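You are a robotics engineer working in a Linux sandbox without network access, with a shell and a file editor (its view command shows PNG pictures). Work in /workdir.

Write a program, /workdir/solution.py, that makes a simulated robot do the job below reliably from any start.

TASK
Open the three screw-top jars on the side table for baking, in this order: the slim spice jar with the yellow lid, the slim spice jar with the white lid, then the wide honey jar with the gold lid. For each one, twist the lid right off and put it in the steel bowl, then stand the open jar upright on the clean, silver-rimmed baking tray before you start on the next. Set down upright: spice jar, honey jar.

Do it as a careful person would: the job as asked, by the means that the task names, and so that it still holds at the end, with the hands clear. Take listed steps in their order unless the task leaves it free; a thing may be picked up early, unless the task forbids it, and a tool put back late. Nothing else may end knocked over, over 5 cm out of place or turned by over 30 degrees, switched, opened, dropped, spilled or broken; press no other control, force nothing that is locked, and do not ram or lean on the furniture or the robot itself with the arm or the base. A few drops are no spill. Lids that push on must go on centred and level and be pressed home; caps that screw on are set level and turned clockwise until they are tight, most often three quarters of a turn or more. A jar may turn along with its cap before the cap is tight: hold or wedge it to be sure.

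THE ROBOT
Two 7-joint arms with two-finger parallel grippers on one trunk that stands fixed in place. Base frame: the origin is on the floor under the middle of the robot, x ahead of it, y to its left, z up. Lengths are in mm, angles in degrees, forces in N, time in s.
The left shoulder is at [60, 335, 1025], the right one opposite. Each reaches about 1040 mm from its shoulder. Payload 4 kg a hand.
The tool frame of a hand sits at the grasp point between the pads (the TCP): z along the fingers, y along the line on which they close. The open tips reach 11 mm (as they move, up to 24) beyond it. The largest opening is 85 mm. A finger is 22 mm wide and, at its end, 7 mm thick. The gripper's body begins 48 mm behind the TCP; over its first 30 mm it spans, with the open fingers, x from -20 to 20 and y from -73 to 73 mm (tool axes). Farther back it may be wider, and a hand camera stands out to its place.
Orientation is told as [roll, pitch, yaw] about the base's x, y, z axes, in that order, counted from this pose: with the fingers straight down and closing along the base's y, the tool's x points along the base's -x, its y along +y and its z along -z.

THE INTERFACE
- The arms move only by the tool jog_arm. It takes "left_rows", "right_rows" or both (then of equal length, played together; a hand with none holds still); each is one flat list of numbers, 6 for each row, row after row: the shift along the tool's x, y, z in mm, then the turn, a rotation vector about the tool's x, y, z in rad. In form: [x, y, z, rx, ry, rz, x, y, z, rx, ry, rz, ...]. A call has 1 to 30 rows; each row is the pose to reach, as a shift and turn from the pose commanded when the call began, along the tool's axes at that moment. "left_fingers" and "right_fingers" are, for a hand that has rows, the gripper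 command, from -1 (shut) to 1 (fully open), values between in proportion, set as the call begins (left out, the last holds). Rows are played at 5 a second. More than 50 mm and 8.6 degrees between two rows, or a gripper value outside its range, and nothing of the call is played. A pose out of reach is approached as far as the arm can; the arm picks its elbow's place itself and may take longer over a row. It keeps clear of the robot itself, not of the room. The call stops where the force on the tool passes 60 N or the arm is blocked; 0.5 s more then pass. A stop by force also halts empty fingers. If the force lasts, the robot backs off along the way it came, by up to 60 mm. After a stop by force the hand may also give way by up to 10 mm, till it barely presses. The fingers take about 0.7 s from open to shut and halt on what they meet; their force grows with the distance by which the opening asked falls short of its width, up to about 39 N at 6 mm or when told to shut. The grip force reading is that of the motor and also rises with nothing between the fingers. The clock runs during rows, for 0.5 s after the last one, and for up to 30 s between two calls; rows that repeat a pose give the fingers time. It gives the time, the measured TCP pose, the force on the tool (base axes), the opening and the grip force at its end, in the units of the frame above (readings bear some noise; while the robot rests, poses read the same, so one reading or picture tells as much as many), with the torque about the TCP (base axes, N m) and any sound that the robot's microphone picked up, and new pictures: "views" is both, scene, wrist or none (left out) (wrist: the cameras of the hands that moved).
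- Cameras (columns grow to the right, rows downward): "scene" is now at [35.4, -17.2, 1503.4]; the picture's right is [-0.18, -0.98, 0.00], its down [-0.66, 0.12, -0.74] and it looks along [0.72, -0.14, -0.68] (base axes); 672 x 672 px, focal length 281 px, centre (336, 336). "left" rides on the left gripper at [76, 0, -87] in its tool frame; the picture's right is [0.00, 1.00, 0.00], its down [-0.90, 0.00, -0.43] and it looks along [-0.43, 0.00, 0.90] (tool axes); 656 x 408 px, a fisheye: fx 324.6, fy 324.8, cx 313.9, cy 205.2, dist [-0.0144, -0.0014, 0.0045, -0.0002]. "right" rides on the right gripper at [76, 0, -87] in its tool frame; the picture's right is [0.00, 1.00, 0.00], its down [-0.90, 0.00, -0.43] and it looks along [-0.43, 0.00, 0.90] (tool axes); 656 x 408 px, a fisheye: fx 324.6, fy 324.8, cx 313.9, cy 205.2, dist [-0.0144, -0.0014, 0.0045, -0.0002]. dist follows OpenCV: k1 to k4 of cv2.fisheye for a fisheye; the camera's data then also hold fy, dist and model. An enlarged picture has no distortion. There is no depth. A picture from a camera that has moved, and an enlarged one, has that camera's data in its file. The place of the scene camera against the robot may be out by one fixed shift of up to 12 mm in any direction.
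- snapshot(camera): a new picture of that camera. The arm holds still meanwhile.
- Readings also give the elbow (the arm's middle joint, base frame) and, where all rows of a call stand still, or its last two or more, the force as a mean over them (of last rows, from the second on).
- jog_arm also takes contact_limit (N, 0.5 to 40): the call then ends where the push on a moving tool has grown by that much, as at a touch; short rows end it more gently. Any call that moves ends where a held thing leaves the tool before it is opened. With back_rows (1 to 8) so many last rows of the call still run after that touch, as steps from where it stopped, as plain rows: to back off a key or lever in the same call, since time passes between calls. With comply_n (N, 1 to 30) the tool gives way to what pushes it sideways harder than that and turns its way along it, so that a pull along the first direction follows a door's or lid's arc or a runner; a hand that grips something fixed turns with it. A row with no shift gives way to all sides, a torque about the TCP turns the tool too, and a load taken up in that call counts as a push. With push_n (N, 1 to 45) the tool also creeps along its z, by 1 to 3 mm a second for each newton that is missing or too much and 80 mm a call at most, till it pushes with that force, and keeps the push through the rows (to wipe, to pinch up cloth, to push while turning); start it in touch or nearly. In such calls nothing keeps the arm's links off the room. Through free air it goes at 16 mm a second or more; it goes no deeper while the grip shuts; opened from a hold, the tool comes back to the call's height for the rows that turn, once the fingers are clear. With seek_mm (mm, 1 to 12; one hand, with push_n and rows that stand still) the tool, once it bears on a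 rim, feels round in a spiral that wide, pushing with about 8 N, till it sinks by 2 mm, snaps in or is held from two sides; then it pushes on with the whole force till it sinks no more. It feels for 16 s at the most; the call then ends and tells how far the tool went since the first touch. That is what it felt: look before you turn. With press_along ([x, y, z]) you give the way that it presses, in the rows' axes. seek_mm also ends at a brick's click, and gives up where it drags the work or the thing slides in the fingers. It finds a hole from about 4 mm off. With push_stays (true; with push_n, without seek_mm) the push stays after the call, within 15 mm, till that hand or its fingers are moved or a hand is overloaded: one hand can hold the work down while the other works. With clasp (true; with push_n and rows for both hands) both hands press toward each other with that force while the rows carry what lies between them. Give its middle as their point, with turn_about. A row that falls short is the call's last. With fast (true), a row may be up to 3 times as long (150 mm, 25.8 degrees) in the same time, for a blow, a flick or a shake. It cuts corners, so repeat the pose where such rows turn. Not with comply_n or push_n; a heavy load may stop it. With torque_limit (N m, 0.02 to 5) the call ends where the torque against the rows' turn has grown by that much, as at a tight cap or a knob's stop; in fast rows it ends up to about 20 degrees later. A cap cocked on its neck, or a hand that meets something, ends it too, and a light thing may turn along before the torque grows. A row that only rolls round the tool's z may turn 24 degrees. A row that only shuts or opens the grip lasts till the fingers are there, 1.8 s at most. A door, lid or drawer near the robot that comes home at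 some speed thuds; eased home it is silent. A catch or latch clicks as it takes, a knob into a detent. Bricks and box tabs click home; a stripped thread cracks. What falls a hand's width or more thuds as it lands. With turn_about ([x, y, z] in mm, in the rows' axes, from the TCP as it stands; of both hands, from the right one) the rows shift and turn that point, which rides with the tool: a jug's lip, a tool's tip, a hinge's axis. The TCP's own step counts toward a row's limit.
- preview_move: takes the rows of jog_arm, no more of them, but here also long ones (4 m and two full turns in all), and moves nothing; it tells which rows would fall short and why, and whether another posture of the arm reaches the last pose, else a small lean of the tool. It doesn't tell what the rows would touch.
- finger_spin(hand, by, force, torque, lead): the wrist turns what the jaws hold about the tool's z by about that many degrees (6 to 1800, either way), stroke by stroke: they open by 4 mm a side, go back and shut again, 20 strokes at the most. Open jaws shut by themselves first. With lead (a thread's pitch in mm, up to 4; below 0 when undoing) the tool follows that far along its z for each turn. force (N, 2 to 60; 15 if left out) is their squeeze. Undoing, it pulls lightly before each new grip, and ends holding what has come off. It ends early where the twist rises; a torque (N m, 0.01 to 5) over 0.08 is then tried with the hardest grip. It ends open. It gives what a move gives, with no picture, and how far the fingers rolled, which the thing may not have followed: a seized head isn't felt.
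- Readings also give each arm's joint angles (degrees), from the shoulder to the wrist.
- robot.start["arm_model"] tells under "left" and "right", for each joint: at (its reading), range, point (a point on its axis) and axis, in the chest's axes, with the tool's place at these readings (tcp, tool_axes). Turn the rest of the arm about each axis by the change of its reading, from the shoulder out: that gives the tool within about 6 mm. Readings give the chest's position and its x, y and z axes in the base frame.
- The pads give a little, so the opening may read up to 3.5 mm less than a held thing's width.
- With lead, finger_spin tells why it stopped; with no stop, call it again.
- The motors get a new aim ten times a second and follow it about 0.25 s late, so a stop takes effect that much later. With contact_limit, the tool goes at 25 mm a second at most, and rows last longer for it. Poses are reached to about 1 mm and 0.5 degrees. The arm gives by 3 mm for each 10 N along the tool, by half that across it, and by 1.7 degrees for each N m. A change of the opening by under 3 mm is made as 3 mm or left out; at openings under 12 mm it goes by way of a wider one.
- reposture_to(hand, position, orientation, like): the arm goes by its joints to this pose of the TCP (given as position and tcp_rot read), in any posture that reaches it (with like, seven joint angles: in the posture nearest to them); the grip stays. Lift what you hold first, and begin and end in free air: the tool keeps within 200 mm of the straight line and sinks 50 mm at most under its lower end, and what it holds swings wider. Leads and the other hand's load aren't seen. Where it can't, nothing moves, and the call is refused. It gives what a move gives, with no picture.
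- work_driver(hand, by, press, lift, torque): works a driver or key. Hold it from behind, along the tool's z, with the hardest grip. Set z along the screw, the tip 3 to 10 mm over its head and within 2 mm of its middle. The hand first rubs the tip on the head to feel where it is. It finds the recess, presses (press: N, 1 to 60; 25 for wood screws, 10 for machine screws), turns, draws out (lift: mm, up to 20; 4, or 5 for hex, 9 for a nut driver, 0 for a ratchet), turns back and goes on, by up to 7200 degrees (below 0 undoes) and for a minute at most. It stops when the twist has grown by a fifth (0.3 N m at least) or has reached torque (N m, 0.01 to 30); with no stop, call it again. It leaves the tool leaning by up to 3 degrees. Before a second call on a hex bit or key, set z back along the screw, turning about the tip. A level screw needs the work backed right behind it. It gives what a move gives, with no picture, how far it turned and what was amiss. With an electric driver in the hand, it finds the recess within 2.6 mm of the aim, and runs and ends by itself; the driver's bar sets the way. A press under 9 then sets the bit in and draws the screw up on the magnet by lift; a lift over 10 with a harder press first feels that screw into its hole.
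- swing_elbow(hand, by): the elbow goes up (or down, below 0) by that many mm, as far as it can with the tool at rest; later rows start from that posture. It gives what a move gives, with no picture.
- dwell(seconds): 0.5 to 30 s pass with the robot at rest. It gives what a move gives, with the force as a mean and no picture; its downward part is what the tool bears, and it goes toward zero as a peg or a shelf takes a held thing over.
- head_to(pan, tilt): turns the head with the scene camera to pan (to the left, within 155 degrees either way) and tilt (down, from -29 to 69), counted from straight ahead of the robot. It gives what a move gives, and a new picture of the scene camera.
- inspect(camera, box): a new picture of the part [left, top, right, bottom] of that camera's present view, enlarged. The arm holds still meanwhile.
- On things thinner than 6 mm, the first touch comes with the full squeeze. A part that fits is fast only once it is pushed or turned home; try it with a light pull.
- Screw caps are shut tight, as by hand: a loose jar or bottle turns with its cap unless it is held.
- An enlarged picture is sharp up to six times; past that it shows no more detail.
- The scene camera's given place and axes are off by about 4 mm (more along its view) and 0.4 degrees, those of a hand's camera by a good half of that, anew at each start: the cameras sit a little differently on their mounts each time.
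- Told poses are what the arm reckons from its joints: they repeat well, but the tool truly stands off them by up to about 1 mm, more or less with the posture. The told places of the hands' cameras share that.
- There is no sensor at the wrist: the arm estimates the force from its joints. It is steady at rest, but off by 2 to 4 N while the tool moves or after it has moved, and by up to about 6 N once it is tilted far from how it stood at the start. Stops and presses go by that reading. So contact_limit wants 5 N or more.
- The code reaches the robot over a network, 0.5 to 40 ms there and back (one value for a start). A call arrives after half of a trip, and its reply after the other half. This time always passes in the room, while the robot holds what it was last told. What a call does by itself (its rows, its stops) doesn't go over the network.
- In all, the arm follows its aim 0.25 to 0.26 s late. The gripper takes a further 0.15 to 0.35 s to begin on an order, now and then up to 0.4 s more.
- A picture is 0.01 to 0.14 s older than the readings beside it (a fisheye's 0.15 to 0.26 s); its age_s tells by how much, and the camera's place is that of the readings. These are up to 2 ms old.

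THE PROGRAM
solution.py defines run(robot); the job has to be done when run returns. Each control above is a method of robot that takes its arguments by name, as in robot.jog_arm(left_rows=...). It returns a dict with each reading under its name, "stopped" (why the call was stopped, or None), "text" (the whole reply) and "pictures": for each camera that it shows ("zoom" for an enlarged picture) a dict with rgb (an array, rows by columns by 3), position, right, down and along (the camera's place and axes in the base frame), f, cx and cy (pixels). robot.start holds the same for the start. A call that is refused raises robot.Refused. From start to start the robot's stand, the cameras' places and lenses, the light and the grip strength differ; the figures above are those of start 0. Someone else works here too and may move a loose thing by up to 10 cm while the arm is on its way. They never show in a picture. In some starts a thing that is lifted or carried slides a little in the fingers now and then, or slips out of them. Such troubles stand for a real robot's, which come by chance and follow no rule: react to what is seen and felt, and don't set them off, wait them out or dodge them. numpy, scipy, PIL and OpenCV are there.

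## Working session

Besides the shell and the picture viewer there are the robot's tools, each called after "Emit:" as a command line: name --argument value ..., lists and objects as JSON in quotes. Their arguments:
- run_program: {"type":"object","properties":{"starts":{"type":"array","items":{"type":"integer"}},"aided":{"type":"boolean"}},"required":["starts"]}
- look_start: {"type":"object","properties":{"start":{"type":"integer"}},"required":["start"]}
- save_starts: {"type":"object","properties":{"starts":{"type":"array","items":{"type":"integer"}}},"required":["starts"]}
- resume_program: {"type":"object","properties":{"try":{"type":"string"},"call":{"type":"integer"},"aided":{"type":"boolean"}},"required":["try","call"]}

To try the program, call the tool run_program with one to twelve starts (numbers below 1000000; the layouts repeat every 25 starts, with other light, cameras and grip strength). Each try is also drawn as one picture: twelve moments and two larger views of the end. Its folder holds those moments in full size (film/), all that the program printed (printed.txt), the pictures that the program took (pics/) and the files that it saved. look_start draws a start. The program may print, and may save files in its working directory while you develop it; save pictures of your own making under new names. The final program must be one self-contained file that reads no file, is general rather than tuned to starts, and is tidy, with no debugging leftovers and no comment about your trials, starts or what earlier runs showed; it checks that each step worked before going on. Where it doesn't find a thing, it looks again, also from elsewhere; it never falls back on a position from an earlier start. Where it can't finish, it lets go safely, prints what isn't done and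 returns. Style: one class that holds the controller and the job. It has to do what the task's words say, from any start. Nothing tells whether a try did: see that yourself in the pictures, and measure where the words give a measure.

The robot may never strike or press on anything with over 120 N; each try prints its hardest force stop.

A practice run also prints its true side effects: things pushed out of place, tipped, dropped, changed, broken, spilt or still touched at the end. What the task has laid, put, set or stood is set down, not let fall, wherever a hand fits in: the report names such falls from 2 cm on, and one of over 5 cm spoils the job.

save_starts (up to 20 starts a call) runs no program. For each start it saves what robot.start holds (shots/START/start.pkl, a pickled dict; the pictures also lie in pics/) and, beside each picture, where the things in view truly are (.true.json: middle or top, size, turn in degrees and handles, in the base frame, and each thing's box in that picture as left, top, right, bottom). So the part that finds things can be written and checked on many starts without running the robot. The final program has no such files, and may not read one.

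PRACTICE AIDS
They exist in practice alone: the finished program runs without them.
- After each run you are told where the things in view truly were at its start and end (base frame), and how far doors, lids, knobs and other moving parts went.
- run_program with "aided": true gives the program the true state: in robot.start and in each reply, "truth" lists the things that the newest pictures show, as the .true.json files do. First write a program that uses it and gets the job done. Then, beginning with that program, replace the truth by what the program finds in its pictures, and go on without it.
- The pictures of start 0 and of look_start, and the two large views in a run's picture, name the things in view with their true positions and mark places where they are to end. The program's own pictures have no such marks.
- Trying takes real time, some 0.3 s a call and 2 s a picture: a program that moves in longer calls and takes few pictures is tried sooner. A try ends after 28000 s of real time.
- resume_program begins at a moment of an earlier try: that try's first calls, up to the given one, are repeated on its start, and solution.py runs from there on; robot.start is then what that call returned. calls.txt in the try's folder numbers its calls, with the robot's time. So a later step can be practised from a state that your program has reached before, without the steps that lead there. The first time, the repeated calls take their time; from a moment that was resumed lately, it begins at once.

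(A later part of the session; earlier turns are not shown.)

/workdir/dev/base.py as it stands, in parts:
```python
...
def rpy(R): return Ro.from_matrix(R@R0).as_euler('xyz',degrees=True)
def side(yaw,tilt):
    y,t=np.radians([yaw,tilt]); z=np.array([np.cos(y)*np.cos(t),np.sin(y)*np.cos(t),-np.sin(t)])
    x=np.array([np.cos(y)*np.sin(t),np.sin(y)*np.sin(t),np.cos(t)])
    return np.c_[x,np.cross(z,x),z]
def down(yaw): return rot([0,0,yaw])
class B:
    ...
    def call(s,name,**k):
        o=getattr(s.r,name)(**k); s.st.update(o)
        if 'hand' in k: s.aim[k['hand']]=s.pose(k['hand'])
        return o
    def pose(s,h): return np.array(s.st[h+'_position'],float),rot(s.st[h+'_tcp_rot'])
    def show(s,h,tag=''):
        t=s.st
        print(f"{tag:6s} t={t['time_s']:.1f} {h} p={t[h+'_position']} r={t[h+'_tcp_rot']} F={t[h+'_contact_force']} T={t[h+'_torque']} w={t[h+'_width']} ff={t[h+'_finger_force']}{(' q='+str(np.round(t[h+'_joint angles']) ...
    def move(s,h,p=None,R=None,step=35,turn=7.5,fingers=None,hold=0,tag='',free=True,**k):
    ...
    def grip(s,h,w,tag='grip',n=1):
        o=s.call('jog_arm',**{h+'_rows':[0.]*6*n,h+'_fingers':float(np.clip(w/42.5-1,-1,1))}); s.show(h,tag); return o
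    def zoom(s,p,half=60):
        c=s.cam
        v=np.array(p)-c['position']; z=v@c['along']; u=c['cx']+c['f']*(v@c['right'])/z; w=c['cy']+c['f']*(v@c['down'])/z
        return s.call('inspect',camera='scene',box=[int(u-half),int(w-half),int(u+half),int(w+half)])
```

Emit:
resume_program --try "runs/003_start0" --call 15 --aided true

```text
start 0: the program ran to its end; ended at 68 s after 4 calls; force stops 0; side effects: spice jar is still touched; spice jar/cap is still touched; picture: runs/005_start0/film.png
truly, at the start (base frame, mm): spice jar middle [670.0, 50.0, 740.0], turned 180.0 degrees; baking tray top [950.0, 0.0, 694.0], turned -90.0 degrees; spice jar middle [670.0, -80.0, 740.0], turned 180.0 degrees; honey jar middle [670.0, -210.0, 738.0], turned 180.0 degrees; lid middle [670.0, 50.0, 784.0], turned 180.0 degrees; lid middle [670.0, -210.0, 782.0], turned 180.0 degrees; steel bowl middle [670.0, 230.0, 720.0], turned 180.0 degrees; lid middle [670.0, -80.0, 784.0], turned 180.0 degrees
truly, at the end (base frame, mm): spice jar middle [670.0, 50.0, 740.0], turned 178.0 degrees; baking tray top [950.0, 0.0, 694.0], turned -90.0 degrees; spice jar middle [670.0, -80.0, 740.0], turned 180.0 degrees; honey jar middle [670.0, -210.0, 738.0], turned 180.0 degrees; lid middle [669.0, 49.0, 793.0], turned -178.0 degrees; lid middle [670.0, -80.0, 784.0], turned 180.0 degrees; steel bowl middle [670.0, 230.0, 720.0], turned 180.0 degrees; lid middle [670.0, -210.0, 782.0], turned 180.0 degrees; baking tray middle [950.0, 0.0, 699.0], turned -90.0 degrees
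grip   t=31.5 left p=[669.8, 50.6, 797.7] r=[0.1, 0.1, -170.0] F=[1.5, -1.2, 0.0] T=[0.22, 0.24, 0.12] w=52.0 ff=0.0 stop=None
back   t=33.2 left p=[669.5, 50.6, 797.7] r=[-0.2, 0.1, 149.9] F=[0.2, 0.6, -2.4] T=[0.12, -0.02, 0.17] w=52.0 ff=0.0 stop=None
time_s: 68.3
left_position: [668.8, 49.5, 806.0]
left_tcp_rot: [-0.2, 0.2, -29.8]
left_contact_force: [0.4, 1.6, -0.9]
left_torque: [-0.1, 0.15, -0.11]
left_width: 38.9
left_finger_force: 39.7
left_joint angles: [35.2, 64.5, 32.1, 47.0, -29.9, 74.7, -161.6]
left_elbow: [375.1, 115.2, 1203.0]
right_position: [669.9, 50.2, 730.3]
right_tcp_rot: [0.0, 77.9, -170.0]
right_contact_force: [1.1, -1.5, 2.4]
right_torque: [-0.42, 0.2, 0.02]
right_width: 41.5
right_finger_force: 37.3
right_joint angles: [31.3, 82.3, -22.1, 93.4, -27.2, -83.1, 22.1]
right_elbow: [419.2, -119.0, 1084.0]
chest position: [0.1, 0.1, 1024.9]
chest axes: [[1.0, 0.0, 0.0], [0.0, 1.0, 0.0], [0.0, 0.0, 1.0]]
head pan, tilt: [-0.1, 50.0]
fingers rolled: -361.0
strokes: 4
stopped: it has come off its thread and is still held
     [('spice jar', [670.0, 50.0, 740.0], 178.0, 0), ('lid', [669.0, 49.0, 793.0], -178.0, 1)]
```

```bash
cd /workdir; cat > dev/e2.py <<'E'
import json
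def reach(w): return 11+np.sqrt(57.15**2-(w/2-4.9)**2)-43
def run(robot):
    b=B(robot); log=[]
    W={}
    T=robot.start['truth']
    for n,t in zip(('yellow','white','gold'),sorted([t for t in T if t['name'] in('spice jar','honey jar')],key=lambda t:-t['centre'][1])): W[n]=np.array(t['centre'][:2])
    def upd(o,tag=''):
        T=o.get('truth',[])
        js=[t for t in T if t['name'] in('spice jar','honey jar')]
        for t in js:
            n='gold' if t['name']=='honey jar' else min(('yellow','white'),key=lambda n:np.linalg.norm(W[n]-t['centre'][:2]))
            if np.linalg.norm(W[n]-t['centre'][:2])>5: print('MOVED',tag,n,W[n],t['centre'],b.st['time_s'])
            W[n]=np.array(t['centre'][:2])
        for t in T:
            n={'steel bowl':'bowl','baking tray':'tray'}.get(t['name'])
            if n and (n=='bowl' or 'top' in t):
                p=np.array((t.get('centre') or t['top'])[:2])
                if n in W and np.linalg.norm(W[n]-p)>5: print('MOVED',tag,n,W[n],p,b.st['time_s'])
                W[n]=p
        for c,p in o['pictures'].items(): log.append(dict(tag=tag,cam=c,pos=list(map(float,p['position'])),truth=T))
        json.dump(log,open('log.json','w'))
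    b.call('reposture_to',hand='left',position=[560,400,1000],orientation=[0,0,180],like=[0,35,0,75,0,70,-40]); b.q=True; b.show('left')
    b.call('reposture_to',hand='right',position=[600,-330,930],orientation=[float(x) for x in rpy(side(10,20))],like=[0,60,-30,130,-20,-100,20]); b.show('right')
    o=b.call('head_to',pan=0,tilt=50); b.cam=o['pictures']['scene']; upd(o,'head')
    upd(b.zoom([760,20,720],120),'zoom')
    for k,(n,body,lid,top) in enumerate((('yellow',43,39,793),('white',43,39,793),('gold',70,60,789))):
        yaw=12; R=side(yaw,12); a=np.array([np.cos(np.radians(yaw)),np.sin(np.radians(yaw)),0])
        b.q=True
        upd(b.move('right',np.r_[W[n],850]-90*a,R,fingers=1,views='wrist',tag='high'),'high')
        upd(b.move('right',np.r_[W[n],850]-90*a,R,views='wrist'),'high')
        upd(b.move('right',np.r_[W[n],750]-80*a,R,views='wrist',tag='pre'),'pre')
        b.move('right',np.r_[W[n],736]-65*a,R)
        upd(b.move('right',np.r_[W[n],736],R,step=15,views='wrist',tag='at',hold=1),'at')
        b.grip('right',0)
        upd(b.move('left',np.r_[W[n],880],down(180+yaw),fingers=(lid+20)/42.5-1,views='wrist',tag='over',hold=1),'over')
        b.q=False
        p=np.r_[W[n],778+reach(lid)]
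        b.move('left',p+[0,0,25],down(140+yaw))
        b.move('left',p,down(140+yaw),step=8,hold=1)
        for s in range(9):
            b.grip('left',0); b.show('right')
            p1=p+[0,0,0.9]
            b.move('left',p1,down(220+yaw),tag='turn',hold=1,free=False); b.show('right')
            z0=b.st['right_position'][2]
            if s>=2:
                o=b.move('left',p1+[0,0,4],down(220+yaw),tag='pull',hold=2,free=False); b.show('right')
                if b.st['right_position'][2]-z0<1.0: break
                b.move('left',p1,down(220+yaw),tag='relax',free=False)
            b.grip('left',lid+14); p=p1
            b.move('left',p,down(140+yaw),tag='back')
        o=b.move('left',p1+[0,0,30],down(220+yaw),step=6,tag='lift',free=False,contact_limit=12); b.show('right')
        upd(b.call('snapshot',camera='right'),'opened')
        b.q=True
        upd(b.move('left',np.r_[W['bowl'],860]+[-20,0,0],down(180),views='wrist',tag='bowl'),'bowl')
        off,ly=[((-14,-21.5),270),((-14,21.5),270),((33,0),180)][k]
        tgt=np.r_[W['bowl']+off,692+3+reach(lid)]
        b.move('left',tgt+[0,0,90],down(ly))
        b.move('left',tgt+[0,0,30],down(ly),hold=1)
        b.move('left',tgt-[0,0,5],down(ly),step=3,contact_limit=6,tag='set')
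        upd(b.call('snapshot',camera='left'),'set')
        b.grip('left',lid+9)
        b.move('left',b.pose('left')[0]+[0,0,70],step=15)
        upd(b.move('left',np.r_[W['bowl'],900]+[-20,30,0],down(180),views='wrist'),'lidin')
        p=b.pose('right')[0]
        upd(b.move('right',p+[0,0,35],R,step=10,views='wrist',tag='lift'),'lift')
        t=np.r_[W['tray']+[-20,(100,5,-95)[k]],736+4]
        upd(b.move('right',t+[0,0,31],R,step=20,views='wrist',tag='carry'),'carry')
        b.move('right',t+[0,0,-8],R,step=3,contact_limit=6,tag='set')
        b.grip('right',85)
        upd(b.move('right',b.pose('right')[0]-60*R[:,2]+[0,0,10],step=15,views='wrist'),'left_jar')
        upd(b.move('right',b.pose('right')[0]-40*a+[0,0,110],views='wrist'),'left_jar2')
    b.move('right',[600,-330,930],side(10,20))
    upd(b.zoom([760,20,720],120),'end')
E
cat dev/base.py dev/e2.py > solution.py
```

```text
(no output)
```

Emit:
run_program --starts '[0]' --aided true

```text
start 0: the program ran to its end; ended at 245 s after 121 calls; force stops 0; side effects: spice jar tipped; bowl was pushed out of place; picture: runs/006_start0/film.png
truly, at the start (base frame, mm): spice jar middle [670.0, 50.0, 740.0], turned 180.0 degrees; baking tray top [950.0, 0.0, 694.0], turned -90.0 degrees; spice jar middle [670.0, -80.0, 740.0], turned 180.0 degrees; honey jar middle [670.0, -210.0, 738.0], turned 180.0 degrees; lid middle [670.0, 50.0, 784.0], turned 180.0 degrees; lid middle [670.0, -210.0, 782.0], turned 180.0 degrees; steel bowl middle [670.0, 230.0, 720.0], turned 180.0 degrees; lid middle [670.0, -80.0, 784.0], turned 180.0 degrees
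truly, at the end (base frame, mm): spice jar middle [930.0, 100.0, 744.0], turned 179.0 degrees; baking tray top [950.0, 0.0, 694.0], turned -90.0 degrees; spice jar middle [964.0, 11.0, 716.0], turned -75.0 degrees; honey jar middle [931.0, -96.0, 742.0], turned -180.0 degrees; lid middle [649.0, 220.0, 706.0], turned -89.0 degrees; steel bowl middle [652.0, 190.0, 720.0], turned -117.0 degrees; cooling rack middle [870.0, 500.0, 699.0], turned -92.0 degrees; lid middle [931.0, -96.0, 786.0], turned -180.0 degrees; baking tray middle [950.0, 0.0, 699.0], turned -90.0 degrees
truly, parts that move: right low cupboard door turns from 0 (shut) to 108 (open) degrees: 0 at the start, 0 to 0 on the way, 0 at the end
op=None
       t=228.8 left p=[626.8, 220.2, 899.7] r=[0.0, 0.2, 180.0] F=[0.0, 0.2, -0.6] T=[0.04, -0.11, -0.14] w=69.6 ff=0.0 q=[ 43.  62.  80.  72. -60.  90.  26.] el=[ 343.   84. 1216.] stop=None
MOVED lidin yellow [964.  11.] [930.0, 100.0, 744.0] 228.8
MOVED lidin yellow [930. 100.] [964.0, 11.0, 716.0] 228.8
lift   t=230.1 right p=[669.5, -210.1, 770.0] r=[-0.4, 78.0, -168.3] F=[2.8, -1.7, -4.3] T=[-0.2, 0.05, -0.1] w=68.0 ff=38.6 q=[ -5.  78. -18. 121.   8. -92.  20.] el=[ 468. -371. 1118.] stop=None
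MOVED lift yellow [964.  11.] [930.0, 100.0, 744.0] 230.1
MOVED lift yellow [930. 100.] [964.0, 11.0, 716.0] 230.1
carry  t=234.3 right p=[930.9, -95.0, 772.4] r=[-0.2, 78.0, -168.2] F=[0.4, -1.4, -1.7] T=[-0.5, 0.46, 0.09] w=68.0 ff=38.4 q=[  7.  83. -20.  63.  -3. -43.  22.] el=[ 475. -283. 1077.] stop=None
MOVED carry yellow [964.  11.] [930.0, 100.0, 744.0] 234.3
MOVED carry yellow [930. 100.] [964.0, 11.0, 716.0] 234.3
MOVED carry gold [ 670. -210.] [932.0, -95.0, 775.0] 234.3
set    t=237.9 right p=[929.7, -95.2, 739.1] r=[-0.2, 78.0, -168.1] F=[2.1, -2.8, 1.0] T=[-0.24, 0.49, 0.15] w=68.0 ff=38.6 q=[  8.  87. -20.  60.  -2. -44.  21.] el=[ 477. -279. 1048.] stop=stopped in row 14 (right hand): the force on the tool changed by as much as was asked; the commanded pose now lies on the row's line, as far along as the tool got
grip   t=239.7 right p=[929.9, -95.4, 738.2] r=[-0.2, 78.0, -168.1] F=[1.7, -1.3, 2.1] T=[-0.2, 0.29, -0.01] w=85.2 ff=0.2 q=[  8.  87. -20.  60.  -1. -44.  21.] el=[ 477. -279. 1047.] stop=None
       t=241.4 right p=[871.9, -107.6, 760.6] r=[-0.2, 78.0, -168.2] F=[1.6, -0.1, 2.3] T=[-0.45, 0.24, -0.2] w=85.2 ff=0.1 q=[  6.  81. -20.  77.  -2. -55.  21.] el=[ 473. -293. 1096.] stop=None
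MOVED left_jar yellow [964.  11.] [930.0, 100.0, 744.0] 241.4
MOVED left_jar yellow [930. 100.] [964.0, 11.0, 716.0] 241.4
       t=242.8 right p=[832.7, -115.6, 870.6] r=[-0.2, 78.0, -168.2] F=[2.2, 0.1, 1.3] T=[-0.29, 0.21, -0.17] w=85.2 ff=0.1 q=[  4.  65. -22.  93.  -7. -56.  23.] el=[ 440. -310. 1204.] stop=None
MOVED left_jar2 yellow [964.  11.] [930.0, 100.0, 744.0] 242.8
MOVED left_jar2 yellow [930. 100.] [964.0, 11.0, 716.0] 242.8
       t=245.4 right p=[598.6, -329.5, 930.8] r=[-0.2, 70.0, -170.2] F=[1.9, -0.4, 1.1] T=[-0.29, 0.01, -0.15] w=85.2 ff=0.1 q=[-26.  42. -20. 142.  16. -68.  14.] el=[ 307. -456. 1341.] stop=None
MOVED end yellow [964.  11.] [930.0, 100.0, 744.0] 245.4
MOVED end yellow [930. 100.] [964.0, 11.0, 716.0] 245.4
```

```bash
cd /workdir; grep -v MOVED runs/006_start0/printed.txt | cut -c1-150 | sed 's/ q=.*//; s/stop=None//; s/ r=\[[^]]*\]//; s/ ff=[0-9.]*//' | awk 'NR>7' | head -130
```

```text
grip   t=27.0 right p=[670.3, 49.4, 735.6] F=[2.6, -0.6, 2.0] T=[-0.24, 0.14, -0.2] w=41.5
over   t=30.1 left p=[668.2, 49.6, 877.8] F=[0.6, -0.3, -1.1] T=[0.1, 0.07, 0.17] w=59.2
       t=31.8 left p=[670.2, 49.9, 826.5] F=[-0.8, 1.2, -1.6] T=[-0.04, -0.18, 0.02] w=59.2 
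       t=33.3 left p=[670.6, 48.9, 802.0] F=[0.2, -0.1, -1.0] T=[0.13, 0.08, 0.21] w=59.2 
grip   t=34.8 left p=[670.4, 48.9, 801.6] F=[1.6, 2.1, -0.3] T=[0.06, 0.11, 0.18] w=38.4 
       t=34.8 right p=[670.0, 49.2, 735.6] F=[1.3, -1.6, 1.9] T=[-0.18, 0.06, -0.19] w=41.5 
turn   t=37.7 left p=[670.3, 49.0, 802.6] F=[2.1, 3.2, -1.8] T=[0.08, 0.25, -0.02] w=38.4 
       t=37.7 right p=[669.9, 49.1, 735.6] F=[0.5, -3.6, 3.3] T=[-0.01, 0.2, -0.08] w=41.5 
grip   t=39.0 left p=[670.3, 48.9, 802.7] F=[0.4, 0.6, -1.9] T=[0.03, 0.23, 0.05] w=53.5 
back   t=41.7 left p=[669.2, 48.8, 801.2] F=[0.1, 1.3, -0.9] T=[0.02, -0.07, 0.35] w=53.5 
grip   t=43.0 left p=[670.1, 49.1, 802.2] F=[1.7, 1.6, -1.5] T=[0.05, -0.06, 0.1] w=38.9 
       t=43.0 right p=[669.9, 49.3, 735.6] F=[0.5, -2.6, 3.0] T=[-0.12, 0.15, -0.03] w=41.5 
turn   t=45.9 left p=[670.3, 48.9, 803.1] F=[0.2, 1.6, -0.9] T=[-0.08, -0.01, -0.09] w=38.9 
       t=45.9 right p=[670.1, 49.2, 735.6] F=[1.0, -4.1, 1.7] T=[-0.05, 0.05, 0.1] w=41.5 
grip   t=47.0 left p=[669.7, 48.2, 802.7] F=[-0.4, -0.4, -0.6] T=[0.06, 0.03, -0.1] w=52.8 
back   t=49.7 left p=[670.1, 49.8, 803.1] F=[0.9, 0.4, -0.1] T=[-0.05, -0.02, 0.18] w=52.8 
grip   t=51.5 left p=[670.3, 49.4, 803.6] F=[0.2, 1.0, -0.2] T=[-0.03, -0.19, 0.1] w=38.9 
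       t=51.5 right p=[670.0, 49.5, 735.6] F=[0.8, -2.9, 2.3] T=[-0.2, 0.12, 0.13] w=41.5 
turn   t=54.4 left p=[670.4, 49.3, 804.1] F=[0.5, 1.0, -1.4] T=[-0.07, -0.04, 0.01] w=38.9 
       t=54.4 right p=[670.2, 49.4, 735.6] F=[1.1, -3.1, 2.4] T=[-0.13, 0.07, 0.1] w=41.5 
pull   t=55.5 left p=[670.6, 49.5, 806.7] F=[1.2, 0.7, -6.0] T=[0.06, -0.17, -0.03] w=38.9 
       t=55.5 right p=[670.5, 49.7, 737.8] F=[0.3, -2.0, 4.2] T=[-0.17, -0.07, -0.05] w=41.5 
relax  t=56.2 left p=[670.0, 49.4, 804.3] F=[2.1, 1.2, -2.4] T=[-0.1, -0.01, 0.14] w=38.9 
grip   t=57.3 left p=[670.0, 49.4, 804.5] F=[0.3, 0.7, -0.9] T=[-0.09, -0.05, 0.1] w=52.8 
back   t=60.0 left p=[670.7, 49.4, 803.8] F=[0.3, 0.5, 0.8] T=[-0.08, -0.07, 0.06] w=52.8 
grip   t=61.6 left p=[670.5, 49.3, 804.3] F=[0.6, 0.3, -0.9] T=[-0.13, 0.09, 0.1] w=39.1 
       t=61.6 right p=[669.9, 49.9, 735.4] F=[1.8, -1.1, 4.4] T=[-0.23, 0.23, -0.08] w=41.5 
turn   t=64.6 left p=[670.3, 49.5, 805.0] F=[1.2, -0.3, -2.4] T=[0.26, 0.1, 0.09] w=39.1 
       t=64.6 right p=[669.9, 49.8, 735.4] F=[1.1, -1.9, 4.7] T=[-0.24, 0.22, 0.0] w=41.5 
pull   t=65.7 left p=[670.0, 48.5, 808.5] F=[0.5, -0.5, -1.9] T=[0.19, -0.04, 0.02] w=39.1 
       t=65.7 right p=[669.9, 49.8, 735.4] F=[1.1, -1.9, 4.5] T=[-0.25, 0.23, -0.01] w=41.5 
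lift   t=67.2 left p=[669.7, 48.7, 835.0] F=[1.1, 1.7, -2.3] T=[-0.12, 0.14, -0.06] w=39.1 
       t=67.2 right p=[669.9, 49.8, 735.4] F=[1.3, -1.7, 4.3] T=[-0.26, 0.23, 0.0] w=41.5 
bowl   t=69.3 left p=[650.3, 229.7, 860.3] F=[0.9, 1.1, -0.9] T=[-0.14, 0.0, -0.02] w=39.1
       t=72.2 left p=[655.7, 208.6, 808.0] F=[-0.4, 0.9, -0.6] T=[-0.03, 0.16, 0.08] w=39.1
       t=73.3 left p=[656.1, 208.9, 748.8] F=[-0.7, 0.5, -1.7] T=[0.03, 0.14, 0.15] w=39.1
set    t=76.1 left p=[656.8, 209.1, 723.1] F=[1.3, 0.4, 0.2] T=[-0.03, 0.21, 0.12] w=39.1
grip   t=77.2 left p=[655.7, 208.3, 723.5] F=[1.4, 0.5, -0.4] T=[-0.05, 0.08, 0.06] w=48.0
       t=78.7 left p=[655.9, 208.6, 793.1] F=[-0.7, 0.8, -1.4] T=[-0.03, -0.13, 0.1] w=48.0
       t=81.8 left p=[649.7, 261.1, 899.7] F=[0.3, 0.4, -1.0] T=[0.12, -0.02, -0.12] w=48.0
lift   t=83.1 right p=[670.3, 49.3, 770.6] F=[1.3, -1.0, 0.3] T=[-0.18, 0.14, -0.07] w=41.5
carry  t=86.7 right p=[929.6, 100.3, 771.2] F=[0.8, -2.4, 0.4] T=[-0.2, 0.15, 0.15] w=41.5
set    t=90.3 right p=[930.0, 100.7, 739.3] F=[2.0, 0.0, 2.3] T=[-0.39, 0.16, -0.2] w=41.5
grip   t=91.8 right p=[929.9, 100.7, 739.1] F=[2.0, -0.2, 1.7] T=[-0.37, 0.15, -0.21] w=85.2
       t=93.3 right p=[873.0, 87.9, 762.2] F=[2.6, -2.5, 1.7] T=[-0.42, 0.19, 0.14] w=85.2
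       t=95.3 right p=[833.0, 80.4, 872.8] F=[1.2, -0.9, 1.5] T=[-0.36, 0.14, -0.15] w=85.2
high   t=98.4 right p=[582.0, -98.5, 848.5] F=[2.4, -0.8, 3.6] T=[-0.51, 0.36, -0.09] w=85.2
       t=99.1 right p=[581.9, -98.8, 849.9] F=[0.9, -1.4, 3.0] T=[-0.45, 0.31, -0.14] w=85.2
pre    t=100.4 right p=[591.1, -96.8, 749.1] F=[0.8, -1.8, 2.4] T=[-0.36, 0.39, 0.08] w=85.2
       t=101.1 right p=[607.5, -93.4, 736.8] F=[0.5, -1.3, 3.3] T=[-0.31, 0.38, 0.12] w=85.2
at     t=102.8 right p=[669.4, -80.3, 735.5] F=[0.1, -1.7, 1.0] T=[-0.28, 0.03, 0.17] w=85.2
grip   t=104.7 right p=[669.6, -80.5, 735.8] F=[0.4, -1.6, 1.6] T=[-0.32, 0.11, 0.15] w=41.5
over   t=107.6 left p=[667.8, -51.3, 881.4] F=[-0.2, 2.1, -1.2] T=[-0.35, 0.19, 0.12] w=58.8
       t=110.4 left p=[666.6, -69.9, 845.1] F=[-1.0, 1.2, -0.7] T=[-0.2, -0.2, -0.01] w=58.8 
       t=112.5 left p=[668.0, -77.9, 808.1] F=[1.1, 0.7, 0.0] T=[-0.01, 0.22, 0.29] w=58.8 
grip   t=114.3 left p=[667.3, -78.9, 809.0] F=[-1.1, -0.6, 1.8] T=[-0.19, 0.28, 0.15] w=38.9 
       t=114.3 right p=[669.8, -80.1, 735.8] F=[2.2, -1.3, 2.3] T=[-0.36, 0.29, 0.33] w=41.5 
turn   t=117.2 left p=[667.4, -79.9, 810.0] F=[1.2, -4.4, 1.1] T=[0.28, 0.0, -0.02] w=38.9 
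       t=117.2 right p=[668.6, -77.5, 735.7] F=[1.8, 2.6, 2.1] T=[-0.9, 0.21, 0.16] w=41.5 
grip   t=119.0 left p=[667.5, -79.9, 809.5] F=[-0.5, -0.7, -0.5] T=[0.09, -0.04, 0.06] w=53.5 
back   t=122.6 left p=[668.5, -77.5, 801.6] F=[-0.2, 1.7, -1.1] T=[-0.18, 0.07, 0.0] w=53.5 
grip   t=124.4 left p=[668.1, -78.5, 802.7] F=[-1.8, 0.4, 0.9] T=[-0.23, 0.21, -0.04] w=38.9 
       t=124.4 right p=[669.8, -79.4, 735.7] F=[1.5, 2.1, 1.9] T=[-0.66, 0.29, -0.07] w=41.5 
turn   t=127.3 left p=[667.9, -79.9, 803.6] F=[0.4, -5.6, -0.8] T=[0.23, -0.27, 0.06] w=38.9 
       t=127.3 right p=[668.8, -77.7, 735.9] F=[2.1, 3.4, 2.1] T=[-0.91, 0.29, 0.08] w=41.5 
grip   t=129.3 left p=[667.6, -80.6, 803.4] F=[-0.5, 0.6, -1.2] T=[0.04, -0.06, 0.09] w=53.5 
back   t=132.4 left p=[668.7, -76.5, 802.0] F=[1.1, 1.9, -1.7] T=[-0.28, 0.16, 0.04] w=53.5 
grip   t=134.2 left p=[667.8, -78.3, 803.8] F=[0.0, -2.4, -0.1] T=[-0.07, 0.3, 0.15] w=38.9 
       t=134.2 right p=[669.4, -79.2, 735.7] F=[1.0, 1.0, 3.1] T=[-0.46, 0.35, 0.08] w=41.5 
turn   t=137.1 left p=[668.8, -79.8, 804.9] F=[0.7, -3.4, -1.3] T=[-0.01, -0.12, 0.11] w=38.9 
       t=137.1 right p=[669.1, -77.7, 735.8] F=[2.6, 2.9, 3.4] T=[-0.8, 0.58, 0.18] w=41.5 
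pull   t=138.2 left p=[668.5, -79.3, 805.2] F=[2.0, -3.6, -5.2] T=[0.18, -0.12, 0.0] w=38.9 
       t=138.2 right p=[668.5, -77.3, 736.6] F=[0.7, 2.8, 4.7] T=[-0.79, 0.74, 0.13] w=41.5 
lift   t=140.0 left p=[667.6, -77.2, 811.0] F=[5.9, -5.9, -13.0] T=[-0.03, -0.54, -0.1] w=38.9 
       t=140.0 right p=[667.9, -74.6, 742.2] F=[-3.1, 3.8, 9.9] T=[-0.64, 0.37, 0.2] w=41.5 
bowl   t=141.9 left p=[653.3, 3.0, 844.8] F=[3.1, -0.1, -1.0] T=[0.67, 0.14, -0.25] w=39.1
       t=143.5 left p=[654.8, 50.1, 838.4] F=[4.1, -2.0, 3.3] T=[0.82, 0.54, -0.18] w=38.9
       t=145.1 left p=[649.1, 113.5, 786.5] F=[-0.9, 2.6, -0.8] T=[-0.14, 0.25, 0.03] w=27.6
set    t=151.6 left p=[653.6, 188.8, 746.8] F=[0.7, -1.3, -1.8] T=[0.19, -0.03, 0.12] w=0.0
set    t=156.7 left p=[653.2, 241.9, 719.3] F=[-1.6, 0.7, 1.2] T=[-0.06, -0.28, 0.22] w=0.0
grip   t=158.5 left p=[653.9, 240.8, 720.3] F=[-0.7, 0.7, 1.7] T=[-0.18, -0.03, 0.15] w=48.8
       t=160.0 left p=[652.7, 240.2, 788.4] F=[-0.9, -0.2, -2.4] T=[0.1, -0.24, 0.06] w=48.0
       t=162.9 left p=[620.3, 237.1, 899.5] F=[-0.4, -0.8, 0.5] T=[0.25, -0.03, -0.28] w=48.0
lift   t=164.2 right p=[625.2, 52.4, 759.9] F=[1.4, -1.3, -0.5] T=[-0.27, 0.19, -0.03] w=41.5
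carry  t=168.7 right p=[930.3, 7.3, 772.5] F=[1.9, -1.4, 0.8] T=[-0.34, 0.22, -0.14] w=41.5
set    t=172.2 right p=[930.9, 5.3, 737.1] F=[2.4, -1.3, 1.4] T=[-0.08, 0.32, -0.11] w=41.5
grip   t=173.7 right p=[930.9, 5.4, 737.4] F=[2.1, -1.5, 1.5] T=[-0.07, 0.2, -0.05] w=85.2
       t=176.0 right p=[873.1, -6.3, 758.4] F=[2.0, -0.9, 2.4] T=[-0.46, 0.36, -0.07] w=85.2
       t=177.4 right p=[833.4, -14.9, 867.9] F=[1.5, -1.0, 1.9] T=[-0.46, 0.08, -0.23] w=85.2
high   t=180.1 right p=[582.4, -228.4, 851.1] F=[2.1, -1.3, 2.0] T=[-0.32, 0.27, -0.08] w=85.2
       t=180.8 right p=[582.2, -229.0, 849.0] F=[2.1, -0.3, 2.2] T=[-0.37, 0.26, -0.23] w=85.2
pre    t=182.7 right p=[591.4, -227.1, 751.1] F=[1.3, -1.8, 1.9] T=[-0.48, 0.39, 0.06] w=85.2
       t=183.6 right p=[606.6, -223.9, 736.0] F=[2.0, -1.2, 3.1] T=[-0.45, 0.34, 0.06] w=85.2
at     t=186.0 right p=[669.4, -209.9, 735.8] F=[2.4, -1.0, 2.9] T=[-0.42, 0.31, -0.01] w=85.2
grip   t=187.8 right p=[669.3, -210.0, 735.7] F=[2.6, -1.4, 2.7] T=[-0.42, 0.27, 0.05] w=68.0
over   t=191.1 left p=[653.4, -71.5, 885.5] F=[-0.8, 1.5, -0.6] T=[-0.04, -0.09, 0.16] w=80.0
       t=192.9 left p=[652.5, -79.7, 881.0] F=[-0.5, 0.1, -1.3] T=[-0.08, 0.07, 0.23] w=80.0 
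       t=193.9 left p=[651.6, -84.8, 876.5] F=[0.6, -0.2, -1.6] T=[0.06, 0.19, 0.28] w=80.0 
grip   t=195.4 left p=[651.5, -84.9, 876.4] F=[0.5, -0.1, -1.5] T=[0.04, 0.17, 0.28] w=0.0 
       t=195.4 right p=[669.3, -210.0, 735.7] F=[2.6, -0.3, 2.8] T=[-0.48, 0.28, -0.08] w=68.0 
turn   t=198.3 left p=[651.7, -84.3, 877.0] F=[0.4, 0.5, -0.3] T=[0.04, -0.08, 0.14] w=0.0 
       t=198.3 right p=[669.4, -210.0, 735.7] F=[2.9, -0.3, 2.9] T=[-0.44, 0.23, -0.11] w=68.0 
grip   t=199.8 left p=[651.6, -84.7, 877.3] F=[-0.1, 0.5, -0.6] T=[0.05, -0.08, 0.17] w=74.0 
back   t=201.2 left p=[650.8, -92.4, 871.7] F=[-0.3, 0.9, -0.3] T=[0.09, 0.03, 0.05] w=74.0 
grip   t=203.2 left p=[650.8, -92.4, 871.6] F=[-0.2, 0.8, 0.0] T=[0.1, 0.04, 0.05] w=0.0 
       t=203.2 right p=[669.3, -210.0, 735.7] F=[1.1, -1.3, 3.2] T=[-0.4, 0.47, -0.1] w=68.0 
turn   t=206.3 left p=[650.1, -91.1, 872.6] F=[0.8, 1.5, -1.1] T=[-0.3, 0.12, 0.2] w=0.0 
       t=206.3 right p=[669.3, -210.0, 735.7] F=[1.8, -1.2, 2.7] T=[-0.29, 0.34, -0.05] w=68.0 
grip   t=207.8 left p=[650.0, -91.3, 872.7] F=[0.6, 1.2, -1.0] T=[-0.26, 0.1, 0.2] w=74.8 
back   t=209.2 left p=[650.5, -102.1, 863.6] F=[0.5, 1.5, -0.5] T=[-0.29, 0.15, 0.31] w=74.8 
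grip   t=210.9 left p=[650.7, -101.9, 864.0] F=[0.5, 1.2, -0.9] T=[-0.23, 0.09, 0.29] w=0.0 
       t=210.9 right p=[669.4, -209.9, 735.7] F=[2.2, -1.3, 1.6] T=[-0.23, 0.12, -0.05] w=68.0 
turn   t=212.0 left p=[649.3, -101.3, 864.1] F=[-0.2, -0.1, 0.1] T=[0.0, -0.12, 0.08] w=0.0 
       t=212.0 right p=[669.3, -209.9, 735.7] F=[1.2, -1.8, 1.8] T=[-0.25, 0.21, 0.01] w=68.0 
pull   t=213.1 left p=[649.0, -100.7, 867.7] F=[-0.2, 1.0, -1.2] T=[0.16, -0.08, 0.06] w=0.0 
       t=213.1 right p=[669.3, -210.0, 735.7] F=[1.7, -1.7, 1.8] T=[-0.26, 0.22, -0.01] w=68.0 
lift   t=214.6 left p=[646.7, -98.7, 888.2] F=[-2.1, 0.6, -1.8] T=[0.22, -0.21, -0.04] w=0.0 
       t=214.6 right p=[669.4, -209.9, 735.7] F=[2.2, -1.7, 1.9] T=[-0.23, 0.15, 0.03] w=68.0 
bowl   t=219.2 left p=[626.9, 190.1, 859.0] F=[-0.3, 0.8, -0.2] T=[-0.1, -0.12, 0.12] w=0.0
       t=220.4 left p=[680.0, 190.3, 803.7] F=[-0.1, 2.2, 0.2] T=[-0.22, -0.15, 0.2] w=0.0
       t=221.5 left p=[680.2, 190.4, 744.2] F=[0.6, -0.6, -0.4] T=[0.26, 0.05, 0.2] w=0.0
set    t=224.1 left p=[680.3, 189.3, 721.5] F=[0.8, -0.7, 0.1] T=[0.25, 0.2, 0.12] w=0.0
grip   t=225.7 left p=[680.2, 189.6, 721.8] F=[-0.1, 0.2, 0.3] T=[0.11, 0.17, 0.19] w=69.6
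       t=227.3 left p=[680.0, 189.9, 791.9] F=[0.7, 1.0, -2.2] T=[-0.2, -0.1, 0.05] w=69.6
       t=228.8 left p=[626.8, 220.2, 899.7] F=[0.0, 0.2, -0.6] T=[0.04, -0.11, -0.14] w=69.6
lift   t=230.1 right p=[669.5, -210.1, 770.0] F=[2.8, -1.7, -4.3] T=[-0.2, 0.05, -0.1] w=68.0
carry  t=234.3 right p=[930.9, -95.0, 772.4] F=[0.4, -1.4, -1.7] T=[-0.5, 0.46, 0.09] w=68.0
set    t=237.9 right p=[929.7, -95.2, 739.1] F=[2.1, -2.8, 1.0] T=[-0.24, 0.49, 0.15] w=68.0
grip   t=239.7 right p=[929.9, -95.4, 738.2] F=[1.7, -1.3, 2.1] T=[-0.2, 0.29, -0.01] w=85.2
       t=241.4 right p=[871.9, -107.6, 760.6] F=[1.6, -0.1, 2.3] T=[-0.45, 0.24, -0.2] w=85.2
```

View /workdir/runs/006_start0/film.png

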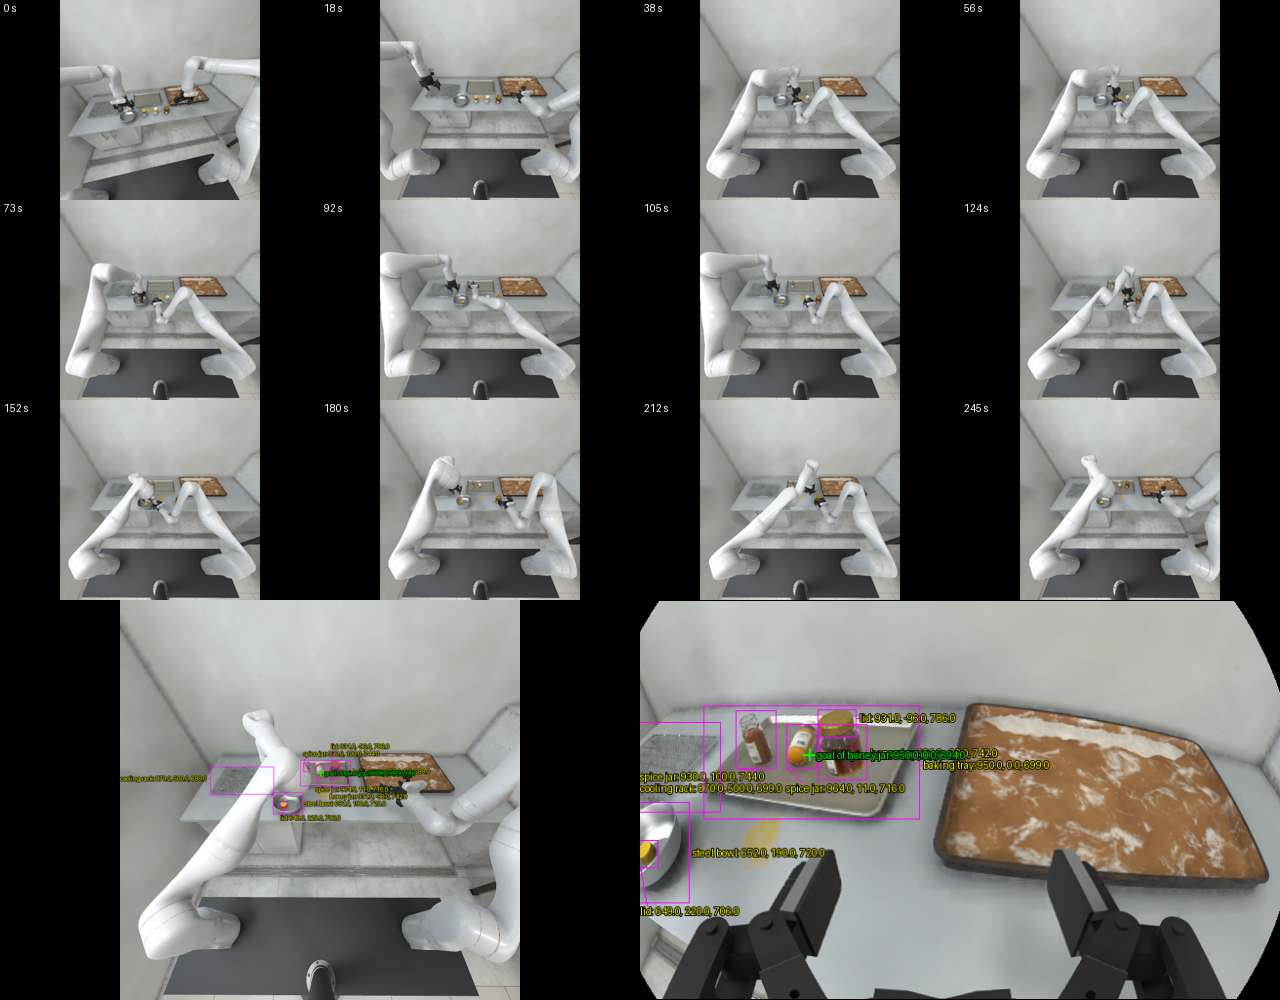

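```bash
cd /workdir; grep -v MOVED runs/006_start0/printed.txt | grep 'q=' | sed 's/F=.* q=/q=/; s/stop=None//' | cut -c1-170 | awk 'NR<3 || /over|at  |bowl|left/'; ls -la --time-style=full-iso runs/006_start0 | head; ls runs/006_start0/pics | wc -l
```

```text
       t=8.3 left p=[560.1, 400.0, 1000.2] r=[0.2, 0.1, 179.7] q=[-26.  32. -30.  76.  16.  76.  -4.] el=[ 255.  430. 1384.] 
       t=16.5 right p=[599.7, -330.3, 930.2] r=[-0.3, 69.9, -170.4] q=[-36.  46. -34. 141.  11. -65.  25.] el=[ 297. -511. 1322.] 
at     t=25.0 right p=[670.2, 49.5, 735.3] r=[-0.4, 77.9, -168.4] q=[ 22.  86. -34.  95. -17. -87.  33.] el=[ 452. -179. 1055.] 
over   t=30.1 left p=[668.2, 49.6, 877.8] r=[-0.3, -0.2, -168.2] q=[ 19.  61. -21.  40.  18.  82. -44.] el=[ 408.  218. 1232.] 
bowl   t=69.3 left p=[650.3, 229.7, 860.3] r=[-0.3, 0.1, -179.7] q=[ -2.  51. -26.  66.  22.  67. -24.] el=[ 386.  349. 1291.] 
       t=72.2 left p=[655.7, 208.6, 808.0] r=[-0.1, -0.3, -90.5] q=[   9.   53.   -4.   67.    3.   60. -103.] el=[ 394.  280. 1276.] 
       t=73.3 left p=[656.1, 208.9, 748.8] r=[-0.1, 0.2, -90.0] q=[   9.   58.   -4.   68.    5.   53. -104.] el=[ 414.  277. 1246.] 
set    t=76.1 left p=[656.8, 209.1, 723.1] r=[-0.2, 0.2, -90.0] q=[  10.   61.   -4.   68.    5.   51. -104.] el=[ 423.  275. 1231.] stop=stopped in row 11 (left hand): t
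grip   t=77.2 left p=[655.7, 208.3, 723.5] r=[-0.2, 0.2, -90.0] q=[  10.   61.   -4.   69.    5.   51. -104.] el=[ 422.  274. 1231.] 
       t=78.7 left p=[655.9, 208.6, 793.1] r=[-0.2, 0.2, -90.0] q=[  10.   55.   -4.   67.    4.   58. -104.] el=[ 399.  278. 1269.] 
       t=81.8 left p=[649.7, 261.1, 899.7] r=[0.3, 0.3, -179.8] q=[ -6.  48. -27.  65.  20.  71. -20.] el=[ 369.  368. 1308.] 
at     t=102.8 right p=[669.4, -80.3, 735.5] r=[0.2, 77.9, -167.9] q=[ 12.  83. -24. 110.  -7. -92.  22.] el=[ 470. -251. 1079.] 
over   t=107.6 left p=[667.8, -51.3, 881.4] r=[0.2, 0.2, -168.9] q=[ 32.  76. -18.   3.  18. 101. -44.] el=[ 410.  121. 1129.] 
bowl   t=141.9 left p=[653.3, 3.0, 844.8] r=[6.3, -4.6, -144.7] q=[ 43.  64.  52.  50. -54.  81. -39.] el=[ 345.   77. 1202.] stop=stopped in row 6 (right hand): the arm 
       t=143.5 left p=[654.8, 50.1, 838.4] r=[6.9, -13.2, -117.6] q=[ 40.  63.  56.  62. -64.  80. -52.] el=[ 351.   92. 1212.] stop=stopped in row 6 (left hand): the arm
       t=145.1 left p=[649.1, 113.5, 786.5] r=[2.3, -13.1, -102.3] q=[ 39.  66.  58.  70. -68.  77. -56.] el=[ 368.   94. 1189.] stop=stopped in row 6 (right hand): the a
set    t=151.6 left p=[653.6, 188.8, 746.8] r=[1.6, -6.3, -95.4] q=[ 37.  70.  61.  73. -67.  72. -57.] el=[ 382.   99. 1166.] 
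set    t=156.7 left p=[653.2, 241.9, 719.3] r=[-0.1, -0.9, -90.4] q=[ 35.  73.  62.  73. -65.  71. -60.] el=[ 396.  105. 1141.] stop=stopped in row 23 (left hand): the fo
grip   t=158.5 left p=[653.9, 240.8, 720.3] r=[-0.1, -0.5, -90.3] q=[ 35.  73.  63.  73. -65.  71. -61.] el=[ 396.  104. 1140.] 
       t=160.0 left p=[652.7, 240.2, 788.4] r=[-0.1, -0.5, -90.4] q=[ 36.  68.  66.  72. -61.  76. -62.] el=[ 382.  107. 1180.] 
       t=162.9 left p=[620.3, 237.1, 899.5] r=[0.0, 0.0, 179.8] q=[ 36.  50.  56.  74. -41.  76.  19.] el=[ 331.  144. 1288.] 
at     t=186.0 right p=[669.4, -209.9, 735.8] r=[0.0, 78.0, -168.0] q=[ -4.  82. -17. 117.  10. -94.  20.] el=[ 475. -369. 1081.] 
over   t=191.1 left p=[653.4, -71.5, 885.5] r=[0.2, 0.1, -171.6] q=[ 35.  75.  51.   3. -51. 103. -42.] el=[ 398.  101. 1128.] 
bowl   t=219.2 left p=[626.9, 190.1, 859.0] r=[0.4, 0.2, -179.9] q=[ 45.  66.  78.  73. -64.  87.  25.] el=[ 340.   64. 1192.] 
       t=220.4 left p=[680.0, 190.3, 803.7] r=[0.1, -0.1, -179.8] q=[ 38.  73.  75.  61. -68.  86.  19.] el=[ 384.   89. 1142.] 
       t=221.5 left p=[680.2, 190.4, 744.2] r=[-0.4, -0.1, 179.7] q=[ 38.  78.  73.  62. -71.  81.  21.] el=[ 390.   82. 1108.] 
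set    t=224.1 left p=[680.3, 189.3, 721.5] r=[0.1, -0.1, -179.8] q=[ 38.  79.  71.  62. -72.  79.  21.] el=[ 393.   83. 1098.] stop=stopped in row 11 (left hand): the fo
grip   t=225.7 left p=[680.2, 189.6, 721.8] r=[0.1, 0.0, -179.8] q=[ 38.  79.  71.  62. -71.  79.  21.] el=[ 393.   83. 1098.] 
       t=227.3 left p=[680.0, 189.9, 791.9] r=[0.1, 0.0, -179.8] q=[ 38.  73.  74.  61. -68.  84.  19.] el=[ 385.   88. 1139.] 
       t=228.8 left p=[626.8, 220.2, 899.7] r=[0.0, 0.2, 180.0] q=[ 43.  62.  80.  72. -60.  90.  26.] el=[ 343.   84. 1216.] 
total 1152
drwxr-xr-x 4 agent agent    4096 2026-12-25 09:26:40.898824948 +0000 .
drwxr-xr-x 7 agent agent    4096 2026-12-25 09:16:08.094824948 +0000 ..
-rw-r--r-- 1 agent agent    2279 1970-01-01 00:00:00.000000000 +0000 calls.txt
drwxr-xr-x 2 agent agent    4096 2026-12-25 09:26:40.858824948 +0000 film
-rw-r--r-- 1 agent agent 1054334 1970-01-01 00:00:00.000000000 +0000 film.png
-rw-r--r-- 1 agent agent   57903 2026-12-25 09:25:59.990824948 +0000 log.json
drwxr-xr-x 2 agent agent    4096 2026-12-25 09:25:59.961925517 +0000 pics
-rw-r--r-- 1 agent agent   25935 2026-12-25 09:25:59.982824948 +0000 printed.txt
-rw-r--r-- 1 agent agent    7052 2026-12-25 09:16:08.103115008 +0000 solution.py
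90
```

```bash
cd /workdir; cat > dev/e2.py <<'E'
import json
def reach(w): return 11+np.sqrt(57.15**2-(w/2-4.9)**2)-43
class B2(B):
    log=[]
    def call(s,name,**k):
        o=B.call(s,name,**k)
        s.log.append(dict(n=len(s.log)+1,name=name,t=o.get('time_s',s.st['time_s']),cams={c:list(map(float,p['position'])) for c,p in o['pictures'].items()},truth=o.get('truth'),stopped=o['stopped'],
            st={k:v for k,v in s.st.items() if k.startswith(('left_','right_'))}))
        if 'sound' in o['text']: print('SOUND',[l for l in o['text'].split('\n') if 'sound' in l])
        if o['stopped'] and 'as much as was asked' not in o['stopped']: print('STOP',o['text'])
        json.dump(s.log,open('log.json','w'))
        return o
def run(robot):
    b=B2(robot)
    W={}
    T=robot.start['truth']
    for n,t in zip(('yellow','white','gold'),sorted([t for t in T if t['name'] in('spice jar','honey jar')],key=lambda t:-t['centre'][1])): W[n]=np.array(t['centre'][:2])
    spot=W['yellow']+[-30,-10]
    done=[]
    def upd(o,tag=''):
        T=o.get('truth',[])
        js=[t for t in T if t['name'] in('spice jar','honey jar') and t['centre'][0]<830]
        for t in js:
            n='gold' if t['name']=='honey jar' else min([n for n in ('yellow','white')],key=lambda n:np.linalg.norm(W[n]-t['centre'][:2])+1e4*(n in done))
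            if np.linalg.norm(W[n]-t['centre'][:2])>5: print('MOVED',tag,n,W[n],t['centre'],b.st['time_s'])
            W[n]=np.array(t['centre'][:2])
        for t in T:
            n={'steel bowl':'bowl','baking tray':'tray'}.get(t['name'])
            if n and (n=='bowl' or 'top' in t):
                p=np.array((t.get('centre') or t['top'])[:2])
                if n in W and np.linalg.norm(W[n]-p)>5: print('MOVED',tag,n,W[n],p,b.st['time_s'])
                W[n]=p
    def tr(o,p): print('    ',[(t['name'],t['centre'],t['yaw'],t['tilt']) for t in o.get('truth',[]) if 'centre' in t and np.linalg.norm(np.array(t['centre'][:2])-p[:2])<60])
    b.call('reposture_to',hand='left',position=[560,400,1000],orientation=[0,0,180],like=[0,35,0,75,0,70,-40]); b.q=True; b.show('left')
    b.call('reposture_to',hand='right',position=[620,-330,900],orientation=[float(x) for x in rpy(side(10,20))],like=[-20,60,-20,130,0,-80,20]); b.show('right')
    o=b.call('head_to',pan=0,tilt=50); b.cam=o['pictures']['scene']; upd(o,'head')
    upd(b.zoom([760,20,720],120),'zoom')
    for k,(n,body,lid,top) in enumerate((('yellow',43,39,793),('white',43,39,793),('gold',70,60,789))):
        yaw=12; R=side(yaw,12); a=np.array([np.cos(np.radians(yaw)),np.sin(np.radians(yaw)),0])
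        b.q=True
        upd(b.move('right',np.r_[W[n],850]-110*a,R,step=45,fingers=1,views='wrist',tag='high'),'high')
        upd(b.move('right',np.r_[W[n],740]-90*a,R,views='wrist',tag='pre'),'pre')
        b.move('right',np.r_[W[n],736]-65*a,R)
        upd(b.move('right',np.r_[W[n],736],R,step=15,views='wrist',tag='at',hold=1),'at')
        b.grip('right',0)
        if np.linalg.norm(W[n]-[60,335])>678:
            b.move('right',np.r_[W[n],751],R,step=10,tag='lift')
            o=b.move('right',np.r_[spot,751],R,step=25,tag='carry',views='wrist'); tr(o,spot)
            b.move('right',np.r_[spot,728],R,step=4,contact_limit=6,tag='set')
            W[n]=spot.copy()
        upd(b.move('left',np.r_[W[n],860],down(180+yaw),step=45,fingers=(lid+20)/42.5-1,views='wrist',tag='over',hold=1),'over')
        b.q=False
        p=np.r_[W[n],778+reach(lid)]
        b.move('left',p+[0,0,25],down(135+yaw))
        b.move('left',p,down(135+yaw),step=8,hold=1)
        for s in range(12):
            b.grip('left',0)
            if b.st['left_width']<lid-5: return
            p1=p+[0,0,1]
            b.move('left',p1,down(225+yaw),tag='turn',hold=1,free=False,turn=8.2); b.show('right')
            z0=b.st['right_position'][2]; F0=b.st['left_contact_force'][2]
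            if s>=1:
                o=b.move('left',p1+[0,0,5],down(225+yaw),tag='pull',hold=1,free=False); b.show('right'); tr(o,p1)
                if b.st['right_position'][2]-z0<0.6 and b.st['left_contact_force'][2]>F0-3.5: break
                b.move('left',p1,down(225+yaw),tag='relax',free=False)
            b.grip('left',lid+14); p=p1
            b.move('left',p,down(135+yaw),tag='back',turn=8.2)
        o=b.move('left',p1+[0,0,30],down(225+yaw),step=6,tag='lift',free=False,contact_limit=12); b.show('right')
        if o['stopped']: return
        upd(b.call('snapshot',camera='right'),'opened')
        b.q=True
        o=b.move('left',np.r_[W['bowl'],860]+[-20,0,0],down(180),views='wrist',tag='bowl'); upd(o,'bowl'); tr(o,W['bowl'])
        off,ly=[((-14,-21.5),270),((-14,21.5),270),((33,0),180)][k]
        ly=180; off=[(-21.5,-12),(21.5,-12),(0,33)][k]; ly=(180,180,90)[k]
        tgt=np.r_[W['bowl']+off,697+3+reach(lid)]
        b.move('left',tgt+[0,0,90],down(ly),turn=8.2)
        b.move('left',tgt+[0,0,25],down(ly))
        b.move('left',tgt-[0,0,5],down(ly),step=4,contact_limit=6,tag='set')
        b.grip('left',lid+9)
        b.move('left',b.pose('left')[0]+[0,0,70],step=20)
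        o=b.move('left',np.r_[W['bowl'],900]+[-20,30,0],down(180),views='wrist',turn=8.2); upd(o,'lidin'); tr(o,W['bowl'])
        p=b.pose('right')[0]
        b.move('right',p+[0,0,35],R,step=10,tag='lift')
        done.append(n)
        t=np.r_[W['tray']+[-20,(100,5,-95)[k]],736+4]
        o=b.move('right',t+[0,0,31],R,step=25,views='wrist',tag='carry'); upd(o,'carry'); tr(o,t)
        b.move('right',t+[0,0,-8],R,step=4,contact_limit=6,tag='set')
        b.grip('right',85)
        b.move('right',b.pose('right')[0]-60*R[:,2]+[0,0,10],step=20)
        upd(b.move('right',b.pose('right')[0]-40*a+[0,0,110],views='wrist'),'left_jar2')
    b.move('right',[620,-330,900],side(10,20),step=45)
    upd(b.zoom([760,20,720],120),'end')
E
cat dev/base.py dev/e2.py > solution.py
```

```text
(no output)
```

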